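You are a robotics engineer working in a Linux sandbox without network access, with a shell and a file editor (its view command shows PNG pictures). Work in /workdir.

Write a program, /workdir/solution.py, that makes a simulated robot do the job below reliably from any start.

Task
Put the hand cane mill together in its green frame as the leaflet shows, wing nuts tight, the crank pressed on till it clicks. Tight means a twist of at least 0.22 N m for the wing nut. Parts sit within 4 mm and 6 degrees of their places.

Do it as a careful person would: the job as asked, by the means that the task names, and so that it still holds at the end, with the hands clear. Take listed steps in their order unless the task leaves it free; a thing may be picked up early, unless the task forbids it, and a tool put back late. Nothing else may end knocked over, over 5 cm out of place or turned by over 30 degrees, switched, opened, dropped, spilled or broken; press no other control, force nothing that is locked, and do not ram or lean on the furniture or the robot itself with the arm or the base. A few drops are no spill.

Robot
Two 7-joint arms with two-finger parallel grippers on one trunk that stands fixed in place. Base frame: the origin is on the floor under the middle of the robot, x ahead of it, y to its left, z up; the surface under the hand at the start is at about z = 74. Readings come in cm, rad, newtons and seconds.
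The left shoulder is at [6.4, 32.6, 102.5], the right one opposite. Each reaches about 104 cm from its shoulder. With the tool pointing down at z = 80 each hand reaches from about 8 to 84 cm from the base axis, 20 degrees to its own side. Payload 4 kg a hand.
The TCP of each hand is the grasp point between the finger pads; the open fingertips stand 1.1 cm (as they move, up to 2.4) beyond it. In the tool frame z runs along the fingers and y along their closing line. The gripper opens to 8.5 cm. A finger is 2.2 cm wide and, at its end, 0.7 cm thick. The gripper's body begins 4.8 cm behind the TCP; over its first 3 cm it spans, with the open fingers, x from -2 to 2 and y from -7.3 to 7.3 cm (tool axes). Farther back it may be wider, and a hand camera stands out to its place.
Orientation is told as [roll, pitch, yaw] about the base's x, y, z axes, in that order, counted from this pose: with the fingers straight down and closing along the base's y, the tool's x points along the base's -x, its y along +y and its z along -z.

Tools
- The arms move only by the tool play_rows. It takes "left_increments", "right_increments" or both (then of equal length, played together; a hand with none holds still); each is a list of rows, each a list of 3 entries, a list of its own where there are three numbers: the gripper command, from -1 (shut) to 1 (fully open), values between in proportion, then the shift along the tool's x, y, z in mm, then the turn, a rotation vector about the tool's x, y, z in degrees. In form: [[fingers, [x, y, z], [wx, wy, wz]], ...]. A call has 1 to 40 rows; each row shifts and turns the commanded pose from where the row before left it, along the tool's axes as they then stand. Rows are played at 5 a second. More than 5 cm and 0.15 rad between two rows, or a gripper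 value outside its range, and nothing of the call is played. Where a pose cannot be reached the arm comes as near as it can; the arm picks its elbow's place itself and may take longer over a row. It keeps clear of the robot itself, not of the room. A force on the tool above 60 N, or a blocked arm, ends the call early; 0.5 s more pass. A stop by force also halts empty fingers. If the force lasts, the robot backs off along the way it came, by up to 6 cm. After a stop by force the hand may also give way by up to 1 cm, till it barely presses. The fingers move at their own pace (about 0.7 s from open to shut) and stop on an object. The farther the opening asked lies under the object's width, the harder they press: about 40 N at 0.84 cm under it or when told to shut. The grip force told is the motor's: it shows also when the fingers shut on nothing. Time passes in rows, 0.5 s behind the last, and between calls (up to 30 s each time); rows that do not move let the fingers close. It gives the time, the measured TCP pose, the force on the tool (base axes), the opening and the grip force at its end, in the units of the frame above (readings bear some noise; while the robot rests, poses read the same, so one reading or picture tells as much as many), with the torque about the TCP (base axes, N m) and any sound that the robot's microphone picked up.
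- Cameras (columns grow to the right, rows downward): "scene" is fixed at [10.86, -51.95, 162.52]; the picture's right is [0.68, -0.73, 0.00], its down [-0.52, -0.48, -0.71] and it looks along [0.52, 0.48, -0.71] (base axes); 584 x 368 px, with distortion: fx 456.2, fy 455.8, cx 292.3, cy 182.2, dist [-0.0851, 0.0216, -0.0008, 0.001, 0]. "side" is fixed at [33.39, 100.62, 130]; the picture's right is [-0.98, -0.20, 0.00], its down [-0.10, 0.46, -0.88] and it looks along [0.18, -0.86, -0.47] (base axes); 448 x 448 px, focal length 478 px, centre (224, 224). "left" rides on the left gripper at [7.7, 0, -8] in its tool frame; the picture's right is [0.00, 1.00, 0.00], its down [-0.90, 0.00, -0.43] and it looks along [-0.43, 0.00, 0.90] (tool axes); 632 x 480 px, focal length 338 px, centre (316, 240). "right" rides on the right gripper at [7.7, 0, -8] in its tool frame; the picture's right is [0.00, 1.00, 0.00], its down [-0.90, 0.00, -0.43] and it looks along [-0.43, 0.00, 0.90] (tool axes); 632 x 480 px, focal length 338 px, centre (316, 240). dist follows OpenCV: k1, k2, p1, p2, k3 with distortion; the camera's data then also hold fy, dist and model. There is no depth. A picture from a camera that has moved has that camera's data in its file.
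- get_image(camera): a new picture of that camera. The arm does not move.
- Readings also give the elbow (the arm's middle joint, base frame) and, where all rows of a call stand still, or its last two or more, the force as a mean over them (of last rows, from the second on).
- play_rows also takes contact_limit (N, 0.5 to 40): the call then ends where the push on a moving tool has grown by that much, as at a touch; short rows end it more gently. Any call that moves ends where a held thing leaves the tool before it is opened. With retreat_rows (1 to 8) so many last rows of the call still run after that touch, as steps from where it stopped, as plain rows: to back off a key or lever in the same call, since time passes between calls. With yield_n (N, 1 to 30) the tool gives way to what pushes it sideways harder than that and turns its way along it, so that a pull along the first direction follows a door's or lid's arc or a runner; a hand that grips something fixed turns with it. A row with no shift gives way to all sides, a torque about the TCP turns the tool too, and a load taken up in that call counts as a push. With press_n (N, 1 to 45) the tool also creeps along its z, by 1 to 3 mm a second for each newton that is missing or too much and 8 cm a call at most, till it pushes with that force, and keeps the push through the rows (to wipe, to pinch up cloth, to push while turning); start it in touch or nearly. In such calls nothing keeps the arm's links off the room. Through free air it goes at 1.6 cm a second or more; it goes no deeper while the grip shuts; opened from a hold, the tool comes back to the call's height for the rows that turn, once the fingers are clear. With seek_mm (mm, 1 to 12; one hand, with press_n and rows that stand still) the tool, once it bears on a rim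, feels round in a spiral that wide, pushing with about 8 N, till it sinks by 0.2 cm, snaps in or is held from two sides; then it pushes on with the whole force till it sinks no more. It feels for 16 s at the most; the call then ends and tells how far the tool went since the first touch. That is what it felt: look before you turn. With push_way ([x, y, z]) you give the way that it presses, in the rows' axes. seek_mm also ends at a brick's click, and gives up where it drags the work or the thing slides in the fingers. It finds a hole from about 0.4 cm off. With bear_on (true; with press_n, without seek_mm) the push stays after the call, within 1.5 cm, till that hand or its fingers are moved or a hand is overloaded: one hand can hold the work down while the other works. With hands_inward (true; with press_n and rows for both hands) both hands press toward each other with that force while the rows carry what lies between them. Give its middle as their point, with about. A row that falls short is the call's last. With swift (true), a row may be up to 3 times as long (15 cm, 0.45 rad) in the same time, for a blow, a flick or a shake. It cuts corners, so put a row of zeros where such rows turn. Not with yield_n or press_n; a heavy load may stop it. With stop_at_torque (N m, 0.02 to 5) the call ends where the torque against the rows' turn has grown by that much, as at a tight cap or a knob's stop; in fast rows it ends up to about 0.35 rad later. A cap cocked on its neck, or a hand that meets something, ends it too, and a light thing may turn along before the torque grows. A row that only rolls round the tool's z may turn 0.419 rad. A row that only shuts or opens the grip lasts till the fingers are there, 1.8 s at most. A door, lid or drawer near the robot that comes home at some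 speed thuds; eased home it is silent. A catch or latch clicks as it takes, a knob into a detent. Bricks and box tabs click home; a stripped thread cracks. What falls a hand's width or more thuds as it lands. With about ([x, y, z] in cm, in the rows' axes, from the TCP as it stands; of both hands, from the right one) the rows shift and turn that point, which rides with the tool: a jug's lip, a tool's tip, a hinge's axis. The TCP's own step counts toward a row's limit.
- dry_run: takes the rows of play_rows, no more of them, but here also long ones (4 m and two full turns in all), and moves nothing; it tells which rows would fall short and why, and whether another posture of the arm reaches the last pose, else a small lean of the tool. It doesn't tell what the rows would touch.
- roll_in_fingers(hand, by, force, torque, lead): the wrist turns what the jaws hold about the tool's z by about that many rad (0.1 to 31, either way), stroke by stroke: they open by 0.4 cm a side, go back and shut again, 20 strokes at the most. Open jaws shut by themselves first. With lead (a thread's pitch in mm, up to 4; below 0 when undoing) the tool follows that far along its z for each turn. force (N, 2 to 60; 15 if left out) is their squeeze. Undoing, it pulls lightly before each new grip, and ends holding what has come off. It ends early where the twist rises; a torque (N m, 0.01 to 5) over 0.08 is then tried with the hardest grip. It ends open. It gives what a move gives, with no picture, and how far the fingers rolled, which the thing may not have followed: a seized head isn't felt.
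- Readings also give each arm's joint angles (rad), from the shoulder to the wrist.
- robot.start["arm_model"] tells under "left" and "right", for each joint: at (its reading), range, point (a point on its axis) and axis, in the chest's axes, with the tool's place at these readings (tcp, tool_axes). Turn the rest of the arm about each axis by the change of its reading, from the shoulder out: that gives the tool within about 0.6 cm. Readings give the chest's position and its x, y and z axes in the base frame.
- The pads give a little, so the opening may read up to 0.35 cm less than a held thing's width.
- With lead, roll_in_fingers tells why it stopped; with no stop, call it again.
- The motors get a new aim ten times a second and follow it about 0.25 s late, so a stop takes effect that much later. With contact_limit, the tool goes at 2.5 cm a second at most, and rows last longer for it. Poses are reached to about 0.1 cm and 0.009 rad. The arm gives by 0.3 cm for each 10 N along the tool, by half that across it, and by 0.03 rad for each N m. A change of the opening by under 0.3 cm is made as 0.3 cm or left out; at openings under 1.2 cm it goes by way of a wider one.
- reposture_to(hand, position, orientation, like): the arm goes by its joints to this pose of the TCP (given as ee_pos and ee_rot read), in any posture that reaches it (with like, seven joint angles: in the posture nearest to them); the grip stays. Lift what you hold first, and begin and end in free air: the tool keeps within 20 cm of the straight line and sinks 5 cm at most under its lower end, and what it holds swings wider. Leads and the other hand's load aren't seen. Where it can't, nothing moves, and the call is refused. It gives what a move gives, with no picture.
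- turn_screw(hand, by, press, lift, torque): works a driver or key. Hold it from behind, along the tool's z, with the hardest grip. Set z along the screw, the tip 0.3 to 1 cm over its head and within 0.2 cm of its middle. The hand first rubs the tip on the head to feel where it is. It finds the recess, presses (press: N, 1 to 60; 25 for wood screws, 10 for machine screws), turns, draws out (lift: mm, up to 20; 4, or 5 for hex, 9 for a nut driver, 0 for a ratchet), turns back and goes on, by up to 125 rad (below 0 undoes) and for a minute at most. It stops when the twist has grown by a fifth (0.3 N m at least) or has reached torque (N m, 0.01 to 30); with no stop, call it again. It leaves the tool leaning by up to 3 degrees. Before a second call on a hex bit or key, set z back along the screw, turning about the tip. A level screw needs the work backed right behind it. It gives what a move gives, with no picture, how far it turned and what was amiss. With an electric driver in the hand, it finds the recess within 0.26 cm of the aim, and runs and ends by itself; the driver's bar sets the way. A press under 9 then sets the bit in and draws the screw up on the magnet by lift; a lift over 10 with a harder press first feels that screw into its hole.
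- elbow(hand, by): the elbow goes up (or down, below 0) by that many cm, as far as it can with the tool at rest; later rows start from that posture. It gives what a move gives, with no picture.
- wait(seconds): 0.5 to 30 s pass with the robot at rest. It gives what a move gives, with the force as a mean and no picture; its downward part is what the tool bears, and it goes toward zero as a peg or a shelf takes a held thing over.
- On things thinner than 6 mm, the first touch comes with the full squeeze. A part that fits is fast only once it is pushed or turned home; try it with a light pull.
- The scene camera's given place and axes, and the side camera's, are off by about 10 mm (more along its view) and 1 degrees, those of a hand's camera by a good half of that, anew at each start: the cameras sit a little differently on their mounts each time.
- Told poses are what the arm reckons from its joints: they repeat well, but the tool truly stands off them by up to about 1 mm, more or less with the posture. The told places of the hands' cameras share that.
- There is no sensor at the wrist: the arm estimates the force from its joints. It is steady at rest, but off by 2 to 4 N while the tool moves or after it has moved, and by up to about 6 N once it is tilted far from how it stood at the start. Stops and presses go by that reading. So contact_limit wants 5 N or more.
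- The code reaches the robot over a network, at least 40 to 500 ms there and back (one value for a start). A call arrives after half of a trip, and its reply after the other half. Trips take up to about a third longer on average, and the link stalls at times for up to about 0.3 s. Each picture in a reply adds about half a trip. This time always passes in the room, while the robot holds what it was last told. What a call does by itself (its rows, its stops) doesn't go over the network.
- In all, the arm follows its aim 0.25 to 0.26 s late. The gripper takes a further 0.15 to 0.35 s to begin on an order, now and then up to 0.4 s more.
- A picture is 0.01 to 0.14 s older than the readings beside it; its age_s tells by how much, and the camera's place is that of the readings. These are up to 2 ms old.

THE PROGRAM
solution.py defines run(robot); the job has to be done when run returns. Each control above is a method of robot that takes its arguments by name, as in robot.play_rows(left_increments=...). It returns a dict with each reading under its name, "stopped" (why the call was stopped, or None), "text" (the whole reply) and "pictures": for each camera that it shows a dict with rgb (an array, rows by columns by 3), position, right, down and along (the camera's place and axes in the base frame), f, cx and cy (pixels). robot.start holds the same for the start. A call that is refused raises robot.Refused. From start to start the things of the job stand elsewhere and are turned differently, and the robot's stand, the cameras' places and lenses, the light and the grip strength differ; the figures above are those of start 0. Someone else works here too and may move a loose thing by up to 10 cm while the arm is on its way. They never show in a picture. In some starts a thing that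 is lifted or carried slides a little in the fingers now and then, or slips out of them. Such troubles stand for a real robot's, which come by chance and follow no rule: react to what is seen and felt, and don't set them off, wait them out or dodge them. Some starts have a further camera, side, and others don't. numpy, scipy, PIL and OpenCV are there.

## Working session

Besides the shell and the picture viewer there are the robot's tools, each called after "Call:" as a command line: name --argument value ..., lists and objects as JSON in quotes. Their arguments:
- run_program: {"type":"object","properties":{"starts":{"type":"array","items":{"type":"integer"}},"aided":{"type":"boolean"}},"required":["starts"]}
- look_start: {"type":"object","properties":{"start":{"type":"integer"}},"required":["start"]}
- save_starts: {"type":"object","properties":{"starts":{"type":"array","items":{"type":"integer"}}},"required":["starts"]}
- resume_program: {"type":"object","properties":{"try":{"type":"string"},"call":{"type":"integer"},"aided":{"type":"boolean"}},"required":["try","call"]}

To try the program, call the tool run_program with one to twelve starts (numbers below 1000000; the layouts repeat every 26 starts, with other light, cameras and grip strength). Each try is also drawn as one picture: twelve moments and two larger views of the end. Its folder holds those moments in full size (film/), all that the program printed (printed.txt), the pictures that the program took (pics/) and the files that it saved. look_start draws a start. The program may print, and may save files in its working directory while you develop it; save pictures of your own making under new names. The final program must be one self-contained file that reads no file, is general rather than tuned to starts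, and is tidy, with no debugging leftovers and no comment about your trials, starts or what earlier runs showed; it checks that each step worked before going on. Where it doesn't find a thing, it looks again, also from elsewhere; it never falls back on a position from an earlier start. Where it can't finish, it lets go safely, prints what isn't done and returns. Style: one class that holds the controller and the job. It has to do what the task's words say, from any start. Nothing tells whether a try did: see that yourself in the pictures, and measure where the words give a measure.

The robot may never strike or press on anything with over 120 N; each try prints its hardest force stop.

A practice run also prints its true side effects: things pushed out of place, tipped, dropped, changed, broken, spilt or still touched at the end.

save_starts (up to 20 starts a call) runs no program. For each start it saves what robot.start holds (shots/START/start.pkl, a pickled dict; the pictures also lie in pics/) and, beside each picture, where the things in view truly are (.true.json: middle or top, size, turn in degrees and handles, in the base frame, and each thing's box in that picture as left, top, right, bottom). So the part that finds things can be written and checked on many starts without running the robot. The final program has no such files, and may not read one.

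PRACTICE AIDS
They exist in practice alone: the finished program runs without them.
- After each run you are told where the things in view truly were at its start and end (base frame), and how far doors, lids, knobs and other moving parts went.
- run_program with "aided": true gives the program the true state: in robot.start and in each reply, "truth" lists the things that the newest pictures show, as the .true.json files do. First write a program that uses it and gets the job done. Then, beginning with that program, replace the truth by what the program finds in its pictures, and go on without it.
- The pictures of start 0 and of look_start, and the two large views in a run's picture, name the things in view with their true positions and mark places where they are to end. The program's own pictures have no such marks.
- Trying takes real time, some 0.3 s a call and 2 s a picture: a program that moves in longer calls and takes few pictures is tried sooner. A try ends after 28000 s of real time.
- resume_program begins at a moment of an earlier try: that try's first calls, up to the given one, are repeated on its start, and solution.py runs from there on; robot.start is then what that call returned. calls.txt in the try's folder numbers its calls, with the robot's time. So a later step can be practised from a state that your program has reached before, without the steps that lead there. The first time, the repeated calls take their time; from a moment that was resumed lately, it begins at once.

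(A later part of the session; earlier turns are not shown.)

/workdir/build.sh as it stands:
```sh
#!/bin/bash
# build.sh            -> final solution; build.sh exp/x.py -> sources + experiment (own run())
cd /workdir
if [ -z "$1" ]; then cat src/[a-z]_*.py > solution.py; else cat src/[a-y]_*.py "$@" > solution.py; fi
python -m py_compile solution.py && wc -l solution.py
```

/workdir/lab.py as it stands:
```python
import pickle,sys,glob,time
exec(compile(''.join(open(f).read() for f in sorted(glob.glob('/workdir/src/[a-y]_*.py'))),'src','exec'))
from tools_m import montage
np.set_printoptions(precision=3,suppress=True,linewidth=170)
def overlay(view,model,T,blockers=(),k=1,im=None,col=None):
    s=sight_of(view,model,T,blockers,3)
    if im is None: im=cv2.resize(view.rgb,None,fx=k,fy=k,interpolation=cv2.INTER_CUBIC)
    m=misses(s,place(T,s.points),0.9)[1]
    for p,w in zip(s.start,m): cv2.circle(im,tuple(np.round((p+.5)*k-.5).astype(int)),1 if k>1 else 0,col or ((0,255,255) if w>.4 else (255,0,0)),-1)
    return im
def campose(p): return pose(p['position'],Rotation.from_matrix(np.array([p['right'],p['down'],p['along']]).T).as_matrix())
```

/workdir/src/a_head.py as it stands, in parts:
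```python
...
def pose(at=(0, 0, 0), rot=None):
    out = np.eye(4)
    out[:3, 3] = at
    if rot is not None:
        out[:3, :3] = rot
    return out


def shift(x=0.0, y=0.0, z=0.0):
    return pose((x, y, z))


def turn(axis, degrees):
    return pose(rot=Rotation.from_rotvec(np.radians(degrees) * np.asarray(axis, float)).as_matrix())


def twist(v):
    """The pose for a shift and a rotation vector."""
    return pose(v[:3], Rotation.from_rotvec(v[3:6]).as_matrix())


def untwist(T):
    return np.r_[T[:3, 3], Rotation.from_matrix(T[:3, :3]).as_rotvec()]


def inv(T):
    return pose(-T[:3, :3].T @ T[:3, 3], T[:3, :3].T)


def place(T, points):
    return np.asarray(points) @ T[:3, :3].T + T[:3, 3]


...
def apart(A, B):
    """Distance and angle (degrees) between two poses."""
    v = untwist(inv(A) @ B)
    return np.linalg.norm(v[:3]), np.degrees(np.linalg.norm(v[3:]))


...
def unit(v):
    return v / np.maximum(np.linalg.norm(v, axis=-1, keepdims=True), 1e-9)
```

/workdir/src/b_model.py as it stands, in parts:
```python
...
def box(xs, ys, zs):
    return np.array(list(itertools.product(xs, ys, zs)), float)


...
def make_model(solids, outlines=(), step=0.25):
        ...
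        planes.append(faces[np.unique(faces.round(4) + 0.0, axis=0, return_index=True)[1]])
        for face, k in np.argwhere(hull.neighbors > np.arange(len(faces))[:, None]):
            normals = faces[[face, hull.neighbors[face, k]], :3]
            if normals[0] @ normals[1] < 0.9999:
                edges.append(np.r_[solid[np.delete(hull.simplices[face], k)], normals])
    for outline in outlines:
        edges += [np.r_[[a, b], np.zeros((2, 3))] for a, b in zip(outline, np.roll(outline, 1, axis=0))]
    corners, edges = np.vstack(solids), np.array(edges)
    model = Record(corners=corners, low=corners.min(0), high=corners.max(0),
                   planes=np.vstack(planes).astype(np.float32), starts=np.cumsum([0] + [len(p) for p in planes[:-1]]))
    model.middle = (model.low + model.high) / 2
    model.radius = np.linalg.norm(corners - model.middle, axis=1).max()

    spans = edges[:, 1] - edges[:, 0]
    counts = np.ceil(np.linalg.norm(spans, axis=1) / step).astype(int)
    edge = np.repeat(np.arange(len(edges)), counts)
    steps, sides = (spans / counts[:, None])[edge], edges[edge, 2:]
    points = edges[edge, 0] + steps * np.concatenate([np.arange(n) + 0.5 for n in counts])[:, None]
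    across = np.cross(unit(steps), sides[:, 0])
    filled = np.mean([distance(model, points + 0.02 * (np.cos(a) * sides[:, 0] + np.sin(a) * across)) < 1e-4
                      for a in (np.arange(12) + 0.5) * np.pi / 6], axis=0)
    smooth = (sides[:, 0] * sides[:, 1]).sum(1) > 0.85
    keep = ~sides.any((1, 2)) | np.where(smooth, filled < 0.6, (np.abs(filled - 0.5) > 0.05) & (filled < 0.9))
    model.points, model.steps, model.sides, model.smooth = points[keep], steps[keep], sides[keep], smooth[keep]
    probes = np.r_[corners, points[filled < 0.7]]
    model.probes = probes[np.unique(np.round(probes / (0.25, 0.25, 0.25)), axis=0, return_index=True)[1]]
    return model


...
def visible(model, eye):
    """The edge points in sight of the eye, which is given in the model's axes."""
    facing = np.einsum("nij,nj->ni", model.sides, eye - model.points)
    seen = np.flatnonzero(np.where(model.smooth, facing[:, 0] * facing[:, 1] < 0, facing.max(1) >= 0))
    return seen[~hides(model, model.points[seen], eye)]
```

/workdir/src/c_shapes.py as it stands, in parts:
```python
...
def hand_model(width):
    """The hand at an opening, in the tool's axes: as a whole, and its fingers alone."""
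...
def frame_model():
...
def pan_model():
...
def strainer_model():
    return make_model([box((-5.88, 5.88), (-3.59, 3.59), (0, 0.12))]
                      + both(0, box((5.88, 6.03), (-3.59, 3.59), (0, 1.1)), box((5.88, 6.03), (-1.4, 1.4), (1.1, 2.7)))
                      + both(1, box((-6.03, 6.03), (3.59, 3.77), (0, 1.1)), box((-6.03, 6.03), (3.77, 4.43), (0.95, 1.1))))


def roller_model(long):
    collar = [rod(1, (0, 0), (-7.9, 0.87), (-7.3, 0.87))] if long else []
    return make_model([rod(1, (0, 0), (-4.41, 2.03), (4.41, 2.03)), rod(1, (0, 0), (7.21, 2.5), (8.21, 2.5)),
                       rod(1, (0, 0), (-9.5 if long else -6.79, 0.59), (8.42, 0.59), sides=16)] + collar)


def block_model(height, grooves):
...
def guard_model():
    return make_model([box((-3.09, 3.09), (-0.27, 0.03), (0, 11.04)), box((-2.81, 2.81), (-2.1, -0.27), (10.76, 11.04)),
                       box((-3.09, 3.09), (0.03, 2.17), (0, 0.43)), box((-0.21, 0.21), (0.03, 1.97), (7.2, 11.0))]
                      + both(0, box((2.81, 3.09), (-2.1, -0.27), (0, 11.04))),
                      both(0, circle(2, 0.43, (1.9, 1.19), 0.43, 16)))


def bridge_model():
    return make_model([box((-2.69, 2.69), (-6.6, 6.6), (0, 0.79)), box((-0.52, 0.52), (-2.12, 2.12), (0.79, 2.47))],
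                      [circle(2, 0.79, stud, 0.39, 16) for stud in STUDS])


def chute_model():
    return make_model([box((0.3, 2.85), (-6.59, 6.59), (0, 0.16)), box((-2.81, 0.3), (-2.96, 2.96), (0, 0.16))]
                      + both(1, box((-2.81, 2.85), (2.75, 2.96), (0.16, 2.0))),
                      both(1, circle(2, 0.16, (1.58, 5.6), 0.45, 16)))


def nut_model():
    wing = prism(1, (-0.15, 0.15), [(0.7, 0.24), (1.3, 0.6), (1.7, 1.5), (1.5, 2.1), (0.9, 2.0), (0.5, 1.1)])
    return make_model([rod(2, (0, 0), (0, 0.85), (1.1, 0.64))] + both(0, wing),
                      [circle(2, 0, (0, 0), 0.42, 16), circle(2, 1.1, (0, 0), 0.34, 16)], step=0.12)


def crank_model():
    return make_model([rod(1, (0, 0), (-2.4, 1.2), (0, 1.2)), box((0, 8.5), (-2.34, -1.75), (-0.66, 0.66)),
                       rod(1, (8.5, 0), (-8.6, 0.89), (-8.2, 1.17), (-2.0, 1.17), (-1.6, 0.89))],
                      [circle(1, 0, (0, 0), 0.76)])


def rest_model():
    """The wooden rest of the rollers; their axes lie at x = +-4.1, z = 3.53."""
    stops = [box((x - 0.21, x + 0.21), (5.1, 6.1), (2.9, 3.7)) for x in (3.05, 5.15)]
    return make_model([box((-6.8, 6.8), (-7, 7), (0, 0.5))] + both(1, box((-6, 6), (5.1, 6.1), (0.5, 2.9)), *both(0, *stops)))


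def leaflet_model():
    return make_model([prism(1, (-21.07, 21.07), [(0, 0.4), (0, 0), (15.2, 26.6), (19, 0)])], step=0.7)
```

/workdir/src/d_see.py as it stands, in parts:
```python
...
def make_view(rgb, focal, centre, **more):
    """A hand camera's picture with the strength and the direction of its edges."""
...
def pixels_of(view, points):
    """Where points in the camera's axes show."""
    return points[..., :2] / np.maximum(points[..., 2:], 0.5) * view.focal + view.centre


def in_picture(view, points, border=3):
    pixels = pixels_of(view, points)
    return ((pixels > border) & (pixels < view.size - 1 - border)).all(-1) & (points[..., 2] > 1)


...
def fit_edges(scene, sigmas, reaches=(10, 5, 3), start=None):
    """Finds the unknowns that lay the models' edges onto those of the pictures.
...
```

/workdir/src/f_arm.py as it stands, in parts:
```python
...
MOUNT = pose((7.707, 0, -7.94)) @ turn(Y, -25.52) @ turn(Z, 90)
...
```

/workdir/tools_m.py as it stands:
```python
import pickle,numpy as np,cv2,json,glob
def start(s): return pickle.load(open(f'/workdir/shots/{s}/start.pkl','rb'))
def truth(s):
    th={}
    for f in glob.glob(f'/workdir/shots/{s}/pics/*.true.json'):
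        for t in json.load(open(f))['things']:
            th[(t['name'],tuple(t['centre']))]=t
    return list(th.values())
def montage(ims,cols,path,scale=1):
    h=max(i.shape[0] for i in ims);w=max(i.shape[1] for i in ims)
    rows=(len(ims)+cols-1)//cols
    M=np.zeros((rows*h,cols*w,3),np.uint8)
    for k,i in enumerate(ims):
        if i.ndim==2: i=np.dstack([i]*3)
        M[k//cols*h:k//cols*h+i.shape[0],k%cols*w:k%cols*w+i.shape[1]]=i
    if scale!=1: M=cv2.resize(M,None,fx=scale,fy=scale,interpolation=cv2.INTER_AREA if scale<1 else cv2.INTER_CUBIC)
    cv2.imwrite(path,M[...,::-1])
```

```bash
cd /workdir
python - <<'E'
s=open('src/b_model.py').read()
s=s.replace("model = Record(corners=corners, low","model = Record(solids=solids, corners=corners, low")
s=s.replace("np.round(probes / (0.25, 0.25, 0.25))","np.round(probes / 0.3)")
open('src/b_model.py','w').write(s)
E
cat > src/e_find.py <<'E'


# ---------------------------------------------------------------- searching the table

BINS, SAMPLES = 8, 56


def silhouette(view, model, T):
    """Which pixels a model at the pose T in the camera covers."""
    mask = np.zeros(view.size[::-1], np.uint8)
    for solid in model.solids:
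        points = place(T, solid)
        if points[:, 2].max() > 1:
            cv2.fillConvexPoly(mask, cv2.convexHull(pixels_of(view, points).round().astype(np.int32)), 1)
    return mask


def grown(image, radius):
    return cv2.dilate(image, cv2.getStructuringElement(cv2.MORPH_ELLIPSE, (2 * radius + 1, 2 * radius + 1)))


def responses(view, covered, radius):
    """For each direction and pixel, how surely an edge lies near; nothing where the picture is covered."""
    strength = np.linalg.norm(view.edges, axis=2)
    maps = np.zeros((BINS, view.size[1] + 2, view.size[0] + 2), np.float32)
    for k, angle in enumerate(np.arange(BINS) * 2 * np.pi / BINS):
        along = view.edges @ np.float32([np.cos(angle), np.sin(angle)])
        sure = (along - view.floor).clip(0) / (np.abs(along) + 2 * view.floor) * (along > 0.8 * strength) * ~covered
        near = cv2.GaussianBlur(grown(sure, radius - 1), (0, 0), 0.5 * radius)
        maps[k, 1:-1, 1:-1] = (near - 0.6 * cv2.blur(near, (8 * radius, 8 * radius)) - 0.12) * ~covered
    return maps


def outline_table(model, rest):
    """Edge points and their directions as seen from each height and side, for a model lying at rest."""
    table = np.zeros((7, 24, 2, SAMPLES, 3), np.float32)
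    for slope, side in np.ndindex(table.shape[:2]):
        way = place(turn(Z, 15 * side) @ turn(Y, 11 * slope + 4), Z)
        seen = visible(model, place(inv(rest), 35 * way + place(rest, model.middle)))
        steps = model.steps[seen] @ rest[:3, :3].T
        run = np.cumsum(np.linalg.norm(np.cross(steps, way), axis=1))
        picks = np.searchsorted(run, (np.arange(SAMPLES) + 0.5) / SAMPLES * run[-1])
        table[slope, side] = place(rest, model.points[seen[picks]]), steps[picks]
    return table


def match_outlines(view, maps, table, spots, yaws, height):
    """How well the outlines match at each spot (they lie close together) and yaw (degrees)."""
    back = inv(view.camera).astype(np.float32)
    middle = spots.mean(0)
    way = unit(view.camera[:3, 3] - middle - height * Z)
    slope = int(np.clip(round((np.degrees(np.arccos(way[2])) - 4) / 11), 0, 6))
    sides = np.round((np.degrees(np.arctan2(way[1], way[0])) - yaws) / 15).astype(int) % 24
    turned = back[:3, :3] @ Rotation.from_euler("z", yaws[:, None], degrees=True).as_matrix().astype(np.float32)
    points, steps = np.moveaxis(table[slope, sides] @ turned.transpose(0, 2, 1)[:, None], 1, 0)
    here = points + place(back, middle)
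    du, dv = np.moveaxis(pixels_of(view, here + steps) - pixels_of(view, here), -1, 0)
    bins = np.round(np.arctan2(-du, dv) * BINS / np.pi).astype(np.int32) % BINS
    x, y, z = (points[..., k] + place(back, spots.astype(np.float32))[:, k, None, None] for k in range(3))
    scale = np.float32(view.focal) / z.clip(0.5)
    u, v = ((w * scale + np.float32(centre + 1.5)).clip(0, size + 1).astype(np.int32)
            for w, centre, size in zip((x, y), view.centre, view.size))
    return maps.ravel().take((bins * maps.shape[1] + v) * maps.shape[2] + u).mean(2)


def search(views, covers, kind, lie, low, high, level, count=5):
    """The likeliest poses of a kind of thing in one of its lies, between two corners of the table."""
    step = float(np.clip(kind.model.radius / 7, 0.4, 1.2))
    yaws = np.linspace(0, lie.period, int(np.radians(lie.period) * kind.model.radius / step) + 1, endpoint=False)
    if lie.table is None:
        lie.table = outline_table(kind.model, lie.pose)
    height = place(lie.pose, kind.model.middle)[2]
    middle = np.r_[(np.array(low) + high) / 2, level]
    maps, busy = [], []
    for view, covered in zip(views, covers):
        scale = view.focal / max(min(np.linalg.norm(view.camera[:3, 3] - middle), 38), 15)
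        maps.append(responses(view, covered, max(round(0.55 * step * scale), 2)))
        busy.append(grown(np.uint8(maps[-1].max(0)[1:-1, 1:-1] > 0.2), round(0.5 * kind.model.radius * scale)) > 0)
    found = []
    for x, y in itertools.product(*(np.arange(a, b, 8 * step) for a, b in zip(low, high))):
        spots = box(x + step * np.arange(8), y + step * np.arange(8), (level,))
        votes, seeing = np.zeros(len(spots)), []
        for k, view in enumerate(views):
            points = place(inv(view.camera), spots + height * Z)
            u, v = pixels_of(view, points).astype(int).clip(0, view.size - 1).T
            seen = in_picture(view, points) & ~covers[k][v, u]
            votes += seen * np.where(busy[k][v, u], 1, -2)
            seeing += [k] * int(seen.any())
        spots = spots[votes > 0]
        if len(spots):
            scores = sum(match_outlines(views[k], maps[k], lie.table, spots, yaws, height) for k in seeing)
            for _ in range(2):
                i, j = np.unravel_index(scores.argmax(), scores.shape)
                found.append((scores[i, j] / len(seeing) ** 0.6, pose(spots[i]) @ turn(Z, yaws[j]) @ lie.pose))
                scores[:, np.abs((yaws - yaws[j] + lie.period / 2) % lie.period - lie.period / 2) < 25] = -9
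    best = []
    for _, T in sorted(found, key=lambda entry: -entry[0]):
        if len(best) < count and all(d > 2.5 * step or a > 20 for d, a in (apart(T, other) for other in best)):
            best.append(T)
    return best
E
cat > tmp/det.py <<'E'
from lab import *
from tools_m import truth
def lie(model,T,period,z=None):
    pts=place(T,model.corners);c=(pts.min(0)+pts.max(0))/2
    return Record(pose=shift(-c[0],-c[1],-pts[:,2].min() if z is None else z)@T,period=period,table=None)
I=np.eye(4)
K={}
for n,m,T,per,z in (('frame',frame_model(),I,360,None),('leaflet',leaflet_model(),I,360,None),('long',roller_model(True),I,360,3.53),('sroll',roller_model(False),I,360,3.53),('rest',rest_model(),I,180,None),('pan',pan_model(),I,180,None),('strainer',strainer_model(),I,180,None),('guard',guard_model(),I,360,None),('bridge',bridge_model(),I,180,None),('chute',chute_model(),I,360,None),('crank',crank_model(),I,360,None),('tall',block_model(4.68,2),I,180,None),('short',block_model(3.22,1),I,180,None),('nut',nut_model(),turn(X,100),360,None)):
    K[n]=Record(name=n,model=m,lies=[lie(m,T,per,z)])
H=hand_model(8.5)
NAMES=dict(pan='juice pan',strainer='pulp strainer',sroll='short roller',long='long roller',tall='tall bearing block',short='short bearing block',guard='gear guard',bridge='top bridge',chute='feed chute',nut='wing nut',crank='mill crank',rest='roller rest')
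def run(path,s):
    S=pickle.load(open(path,'rb'));t0=time.time()
    V=[make_view(p['rgb'],p['f'],(p['cx'],p['cy']),told=campose(p),camera=campose(p),hand=p['cam'],mount=MOUNT) for p in S]
    def cover(v): return grown(silhouette(v,H.fingers,inv(v.mount)),4)>0
    for h in ('left','right'):
        W=[v for v in V if v.hand==h]
        T=search(W[2:],[cover(v) for v in W[2:]],K['frame'],K['frame'].lies[0],(50,-25),(80,25),74,1)[0]
        def scene(x): return [(v,K['frame'].model,inv(v.told@twist(x[:6]))@T@twist(x[6:]),[(H.fingers,inv(MOUNT@twist(x[:6])),.15)]) for v in W]
        x,sup=fit_edges(scene,[.5]*3+[.01]*3+[1,1,.5,.003,.003,.05],(16,12,8,5,3))
        Tf=T@twist(x[6:]);print(h,x[:3],np.degrees(x[3:6]),untwist(T)[[0,1,5]],'->',Tf[:3,3],np.degrees(untwist(Tf)[3:]),(sup[:,0]/(sup[:,1]+1)).round(2))
        for v in W: v.camera=v.told@twist(x[:6]);v.mount=MOUNT@twist(x[:6])
    things=[(K['frame'],Tf)];covers=[cover(v)|(grown(silhouette(v,K['frame'].model,inv(v.camera)@Tf),3)>0) for v in V]
    tr=truth(s);print('t',time.time()-t0);out=''
    for n in 'leaflet long sroll rest pan strainer guard bridge chute crank tall tall short short nut nut'.split():
        k=K[n];t=time.time();res=[]
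        C=search(V,covers,k,k.lies[0],(28,-66) if n!='leaflet' else (88,-20),(102,62) if n!='leaflet' else (104,25),Tf[2,3],4);t1=time.time()-t
        for T in C:
            c=place(T,k.model.middle)
            def at(x): return pose(c+[x[0],x[1],x[3]])@turn(Z,np.degrees(x[2]))@pose(-c)@T@turn(Z,np.degrees(x[4]))
            W=[v for v in V if in_picture(v,place(inv(v.camera),c),-10)]
            B=[[(H.fingers,inv(v.mount),.15)]+[(o.model,inv(v.camera)@P,.1) for o,P in things] for v in W]
            x,sup=fit_edges(lambda x:[(v,k.model,inv(v.camera)@at(x),b) for v,b in zip(W,B)],[1,1,.2,.03,.2 if n=='nut' else .001],(7,4,3))
            res.append((sup[:,0].sum()/(sup[:,1].sum()+60),at(x),sup[:,1].sum()))
        first=res[0][0];res.sort(key=lambda r:-r[0]);q,T,L=res[0];things.append((k,T))
        covers=[c|(grown(silhouette(v,k.model,inv(v.camera)@T),3)>0) for c,v in zip(covers,V)]
        c=place(T,k.model.middle);e=min([np.hypot(*(c[:2]-t['centre'][:2])) for t in tr if t['name']==NAMES.get(n)]+[99])
        alt=[r[0] for r in res if apart(r[1],T)[0]>.7 or apart(r[1],T)[1]>15]
        out+='%s e%.2f q%.2f/%.2f%s %.1f+%.1fs | '%(n,e,q,alt[0] if alt else 0,'' if first>q-.02 else '*',t1,time.time()-t-t1)
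    print(out)
    return V,things
if __name__=='__main__':
  for s in map(int,sys.argv[1:]):
    V,things=run(f'runs/009_start{s}/shots.pkl',s)
    ims=[]
    for v in V:
        im=v.rgb.copy()
        for k,T in things: overlay(v,k.model,inv(v.camera)@T,[(H.fingers,inv(v.mount),.1)],im=im)
        ims.append(im)
    montage([ims[i] for i in (0,1,2,4,5,6,7,8,9)],3,'tmp/a.png')
E
cp tmp/det.py det.py; python det.py 2 4 9
```

```text
left [ 0.017 -0.022  0.272] [ 0.094  0.294 -0.22 ] [64.4   -5.195  0.   ] -> [64.161 -5.122 74.029] [-0.11  -0.186 -0.211] [0.65 0.82 0.78 0.77 0.75]
right [-0.47   0.102  1.519] [ 0.225 -0.336  0.496] [64.4   -5.195  0.   ] -> [64.034 -4.961 73.994] [ 0.075 -0.001 -0.023] [0.87 0.84 0.86 0.81 0.82]
t 3.0998075008392334
leaflet e99.00 q0.75/0.67 2.7+0.0s | long e0.05 q0.59/0.51 1.2+0.2s | sroll e0.30 q0.60/0.44 1.0+0.2s | rest e99.00 q0.65/0.26 1.1+0.5s | pan e0.20 q0.66/0.30 1.0+0.5s | strainer e0.28 q0.73/0.30 0.9+0.2s | guard e0.03 q0.77/0.48 0.9+0.2s | bridge e0.04 q0.90/0.41 0.8+0.1s | chute e0.07 q0.71/0.48 0.9+0.1s | crank e0.04 q0.77/0.48 0.9+0.2s | tall e0.09 q0.73/0.70* 1.0+0.2s | tall e0.05 q0.70/0.22 0.9+0.3s | short e0.02 q0.61/0.54 1.0+0.1s | short e0.06 q0.54/0.35 0.9+0.1s | nut e0.09 q0.69/0.64 1.0+0.2s | nut e0.07 q0.64/0.32 0.9+0.2s | 
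left [ 0.4   -0.099  0.408] [-0.652  0.106 -0.084] [64.4    0.805  0.   ] -> [63.993 -0.02  74.033] [-0.022  0.049  0.067] [0.82 0.84 0.86 0.82 0.81]
right [-0.141  0.283  1.101] [ 0.042 -0.634 -0.295] [64.4   -0.395  0.   ] -> [64.085  0.178 73.931] [ 0.027 -0.006  0.046] [0.82 0.77 0.74 0.72 0.74]
t 2.0409176349639893
leaflet e99.00 q0.56/0.56 2.7+0.0s | long e0.05 q0.60/0.56* 1.1+0.2s | sroll e0.21 q0.63/0.35 0.9+0.2s | rest e0.07 q0.75/0.54 1.0+0.3s | pan e0.08 q0.67/0.37 0.7+0.4s | strainer e0.04 q0.78/0.45 0.7+0.3s | guard e0.06 q0.71/0.28 0.8+0.2s | bridge e0.15 q0.77/0.45 0.7+0.2s | chute e48.25 q0.45/0.27* 0.8+0.2s | crank e0.26 q0.61/0.31 0.8+0.2s | tall e0.02 q0.63/0.62 0.8+0.2s | tall e0.12 q0.62/0.31 0.8+0.2s | short e0.06 q0.62/0.60 0.9+0.2s | short e0.17 q0.60/0.32 0.9+0.2s | nut e0.10 q0.55/0.48 0.9+0.2s | nut e0.08 q0.48/0.33 0.9+0.1s | 
left [0.13  0.34  0.099] [ 0.3   -0.085  0.297] [64.4   -0.395  0.   ] -> [63.989  0.025 74.206] [ 0.071 -0.057 -0.171] [0.72 0.8  0.77 0.71 0.7 ]
right [ 0.122  0.061 -0.652] [ 0.344 -0.259  0.417] [63.2   -0.395  0.   ] -> [63.973  0.083 74.024] [0.031 0.054 0.055] [0.87 0.87 0.82 0.78 0.82]
t 1.9036304950714111
leaflet e99.00 q0.72/0.60 2.6+0.0s | long e0.23 q0.57/0.47 1.1+0.2s | sroll e0.24 q0.59/0.42 0.9+0.2s | rest e0.09 q0.74/0.48 0.9+0.4s | pan e0.10 q0.69/0.38 0.8+0.5s | strainer e0.10 q0.72/0.31 0.7+0.4s | guard e0.03 q0.64/0.34 0.8+0.2s | bridge e0.03 q0.85/0.38 0.7+0.2s | chute e0.04 q0.67/0.48 0.8+0.2s | crank e0.11 q0.66/0.41 0.9+0.2s | tall e0.07 q0.68/0.68 0.8+0.2s | tall e0.07 q0.68/0.30 0.8+0.2s | short e0.12 q0.63/0.54 0.9+0.1s | short e0.12 q0.54/0.39 0.9+0.1s | nut e0.06 q0.60/0.59 0.9+0.2s | nut e0.16 q0.59/0.36 0.9+0.1s | 
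```

```bash
cd /workdir && ls && cat build.sh lab.py && wc -l src/*.py exp/*.py && cat src/a_head.py src/b_model.py
```

```text
__pycache__
build.sh
det.py
exp
lab.py
old
pics
runs
shots
solution.py
src
start0
tmp
tools_ba.py
tools_fit.py
tools_g.py
tools_m.py
tools_r.py
#!/bin/bash
# build.sh            -> final solution; build.sh exp/x.py -> sources + experiment (own run())
cd /workdir
if [ -z "$1" ]; then cat src/[a-z]_*.py > solution.py; else cat src/[a-y]_*.py "$@" > solution.py; fi
python -m py_compile solution.py && wc -l solution.py
import pickle,sys,glob,time
exec(compile(''.join(open(f).read() for f in sorted(glob.glob('/workdir/src/[a-y]_*.py'))),'src','exec'))
from tools_m import montage
np.set_printoptions(precision=3,suppress=True,linewidth=170)
def overlay(view,model,T,blockers=(),k=1,im=None,col=None):
    s=sight_of(view,model,T,blockers,3)
    if im is None: im=cv2.resize(view.rgb,None,fx=k,fy=k,interpolation=cv2.INTER_CUBIC)
    m=misses(s,place(T,s.points),0.9)[1]
    for p,w in zip(s.start,m): cv2.circle(im,tuple(np.round((p+.5)*k-.5).astype(int)),1 if k>1 else 0,col or ((0,255,255) if w>.4 else (255,0,0)),-1)
    return im
def campose(p): return pose(p['position'],Rotation.from_matrix(np.array([p['right'],p['down'],p['along']]).T).as_matrix())
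   72 src/a_head.py
  102 src/b_model.py
  117 src/c_shapes.py
   99 src/d_see.py
  100 src/e_find.py
   83 src/f_arm.py
   18 exp/e1.py
   19 exp/e2.py
   31 exp/e3.py
   17 exp/e4.py
   59 exp/e5.py
   18 exp/e6.py
   84 exp/kin.py
   49 exp/lib0.py
   63 exp/pm.py
   44 exp/probe.py
  975 total
"""Puts the hand cane mill together, in the order of its leaflet.

Every part has a model made of convex solids. The hand cameras are calibrated on the frame, parts are
found by fitting the edges of their models to the pictures, and the same models keep the hands clear.
Lengths are in cm, poses are 4 x 4 matrices.
"""
import functools
import itertools
from types import SimpleNamespace as Record

import cv2
import numpy as np
from scipy.spatial import ConvexHull
from scipy.spatial.transform import Rotation

X, Y, Z = np.eye(3)


# ---------------------------------------------------------------- poses

def pose(at=(0, 0, 0), rot=None):
    out = np.eye(4)
    out[:3, 3] = at
    if rot is not None:
        out[:3, :3] = rot
    return out


def shift(x=0.0, y=0.0, z=0.0):
    return pose((x, y, z))


def turn(axis, degrees):
    return pose(rot=Rotation.from_rotvec(np.radians(degrees) * np.asarray(axis, float)).as_matrix())


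def twist(v):
    """The pose for a shift and a rotation vector."""
    return pose(v[:3], Rotation.from_rotvec(v[3:6]).as_matrix())


def untwist(T):
    return np.r_[T[:3, 3], Rotation.from_matrix(T[:3, :3]).as_rotvec()]


def inv(T):
    return pose(-T[:3, :3].T @ T[:3, 3], T[:3, :3].T)


def place(T, points):
    return np.asarray(points) @ T[:3, :3].T + T[:3, 3]


def moved(T, by):
    """T shifted along the base's axes."""
    return pose(by) @ T


def apart(A, B):
    """Distance and angle (degrees) between two poses."""
    v = untwist(inv(A) @ B)
    return np.linalg.norm(v[:3]), np.degrees(np.linalg.norm(v[3:]))


def between(A, B, share):
    v = untwist(inv(A) @ B)
    return A @ twist(v * share)


def unit(v):
    return v / np.maximum(np.linalg.norm(v, axis=-1, keepdims=True), 1e-9)



# ---------------------------------------------------------------- solids and their edges

def box(xs, ys, zs):
    return np.array(list(itertools.product(xs, ys, zs)), float)


def prism(axis, ends, outline):
    """A convex outline, given in the other two axes, drawn out along an axis (0, 1 or 2)."""
    return np.vstack([np.insert(np.array(outline, float), axis, end, axis=1) for end in ends])


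def circle(axis, level, at, radius, sides=24):
    angles = (np.arange(sides) + 0.5) * 2 * np.pi / sides
    return prism(axis, [level], np.array(at) + radius * np.c_[np.cos(angles), np.sin(angles)])


def rod(axis, at, *stations, sides=24):
    """A round solid from its (level, radius) stations."""
    return np.vstack([circle(axis, level, at, radius, sides) for level, radius in stations])


def both(axis, *solids):
    """The solids and their mirror images."""
    return [solid * np.where(np.arange(3) == axis, sign, 1) for solid in solids for sign in (1, -1)]


def make_model(solids, outlines=(), step=0.25):
    """A union of convex solids, with points along its edges and along outlines drawn on it."""
    planes, edges = [], []
    for solid in solids:
        hull = ConvexHull(solid)
        faces = hull.equations
        planes.append(faces[np.unique(faces.round(4) + 0.0, axis=0, return_index=True)[1]])
        for face, k in np.argwhere(hull.neighbors > np.arange(len(faces))[:, None]):
            normals = faces[[face, hull.neighbors[face, k]], :3]
            if normals[0] @ normals[1] < 0.9999:
                edges.append(np.r_[solid[np.delete(hull.simplices[face], k)], normals])
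    for outline in outlines:
        edges += [np.r_[[a, b], np.zeros((2, 3))] for a, b in zip(outline, np.roll(outline, 1, axis=0))]
    corners, edges = np.vstack(solids), np.array(edges)
    model = Record(solids=solids, corners=corners, low=corners.min(0), high=corners.max(0),
                   planes=np.vstack(planes).astype(np.float32), starts=np.cumsum([0] + [len(p) for p in planes[:-1]]))
    model.middle = (model.low + model.high) / 2
    model.radius = np.linalg.norm(corners - model.middle, axis=1).max()

    spans = edges[:, 1] - edges[:, 0]
    counts = np.ceil(np.linalg.norm(spans, axis=1) / step).astype(int)
    edge = np.repeat(np.arange(len(edges)), counts)
    steps, sides = (spans / counts[:, None])[edge], edges[edge, 2:]
    points = edges[edge, 0] + steps * np.concatenate([np.arange(n) + 0.5 for n in counts])[:, None]
    across = np.cross(unit(steps), sides[:, 0])
    filled = np.mean([distance(model, points + 0.02 * (np.cos(a) * sides[:, 0] + np.sin(a) * across)) < 1e-4
                      for a in (np.arange(12) + 0.5) * np.pi / 6], axis=0)
    smooth = (sides[:, 0] * sides[:, 1]).sum(1) > 0.85
    keep = ~sides.any((1, 2)) | np.where(smooth, filled < 0.6, (np.abs(filled - 0.5) > 0.05) & (filled < 0.9))
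    model.points, model.steps, model.sides, model.smooth = points[keep], steps[keep], sides[keep], smooth[keep]
    probes = np.r_[corners, points[filled < 0.7]]
    model.probes = probes[np.unique(np.round(probes / 0.3), axis=0, return_index=True)[1]]
    return model


def distance(model, points):
    """How far the points lie outside the model, at least; below zero inside."""
    heights = model.planes[:, :3] @ points.astype(np.float32).T + model.planes[:, 3:]
    ends = np.r_[model.starts[1:], len(heights)]
    return np.min([heights[a:b].max(0) for a, b in zip(model.starts, ends)], axis=0)


def gap(a, A, b, B, enough=2.0):
    """The room between two models at the poses A and B, up to what is enough."""
    between_them = inv(B) @ A
    if np.linalg.norm(place(between_them, a.middle) - b.middle) > a.radius + b.radius + enough:
        return enough
    for one, other, T in ((a, b, between_them), (b, a, inv(between_them))):
        points = place(T, one.probes)
        points = points[((points > other.low - enough) & (points < other.high + enough)).all(1)]
        if len(points):
            enough = min(enough, float(distance(other, points).min()))
    return enough


def hides(model, points, eye, grow=-0.02):
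    """Which points the model hides from the eye."""
    hidden = np.zeros(len(points), bool)
    near = np.linalg.norm(np.cross(unit(points - eye), model.middle - eye), axis=1) < model.radius + max(grow, 0)
    if near.any():
        at_point = points[near].astype(np.float32) @ model.planes[:, :3].T + (model.planes[:, 3] - np.float32(grow))
        drop = at_point - (model.planes[:, :3] @ eye + model.planes[:, 3] - grow).astype(np.float32)
        crossing = at_point / np.where(np.abs(drop) < 1e-6, np.float32(1e-6), drop)
        enter = np.maximum.reduceat(np.where(drop > -1e-6, crossing, 0), model.starts, axis=1)
        leave = np.minimum.reduceat(np.where(drop > -1e-6, 1, crossing), model.starts, axis=1)
        hidden[near] = (np.maximum(enter, 0) < np.minimum(leave, 1)).any(1)
    return hidden


def visible(model, eye):
    """The edge points in sight of the eye, which is given in the model's axes."""
    facing = np.einsum("nij,nj->ni", model.sides, eye - model.points)
    seen = np.flatnonzero(np.where(model.smooth, facing[:, 0] * facing[:, 1] < 0, facing.max(1) >= 0))
    return seen[~hides(model, model.points[seen], eye)]
```

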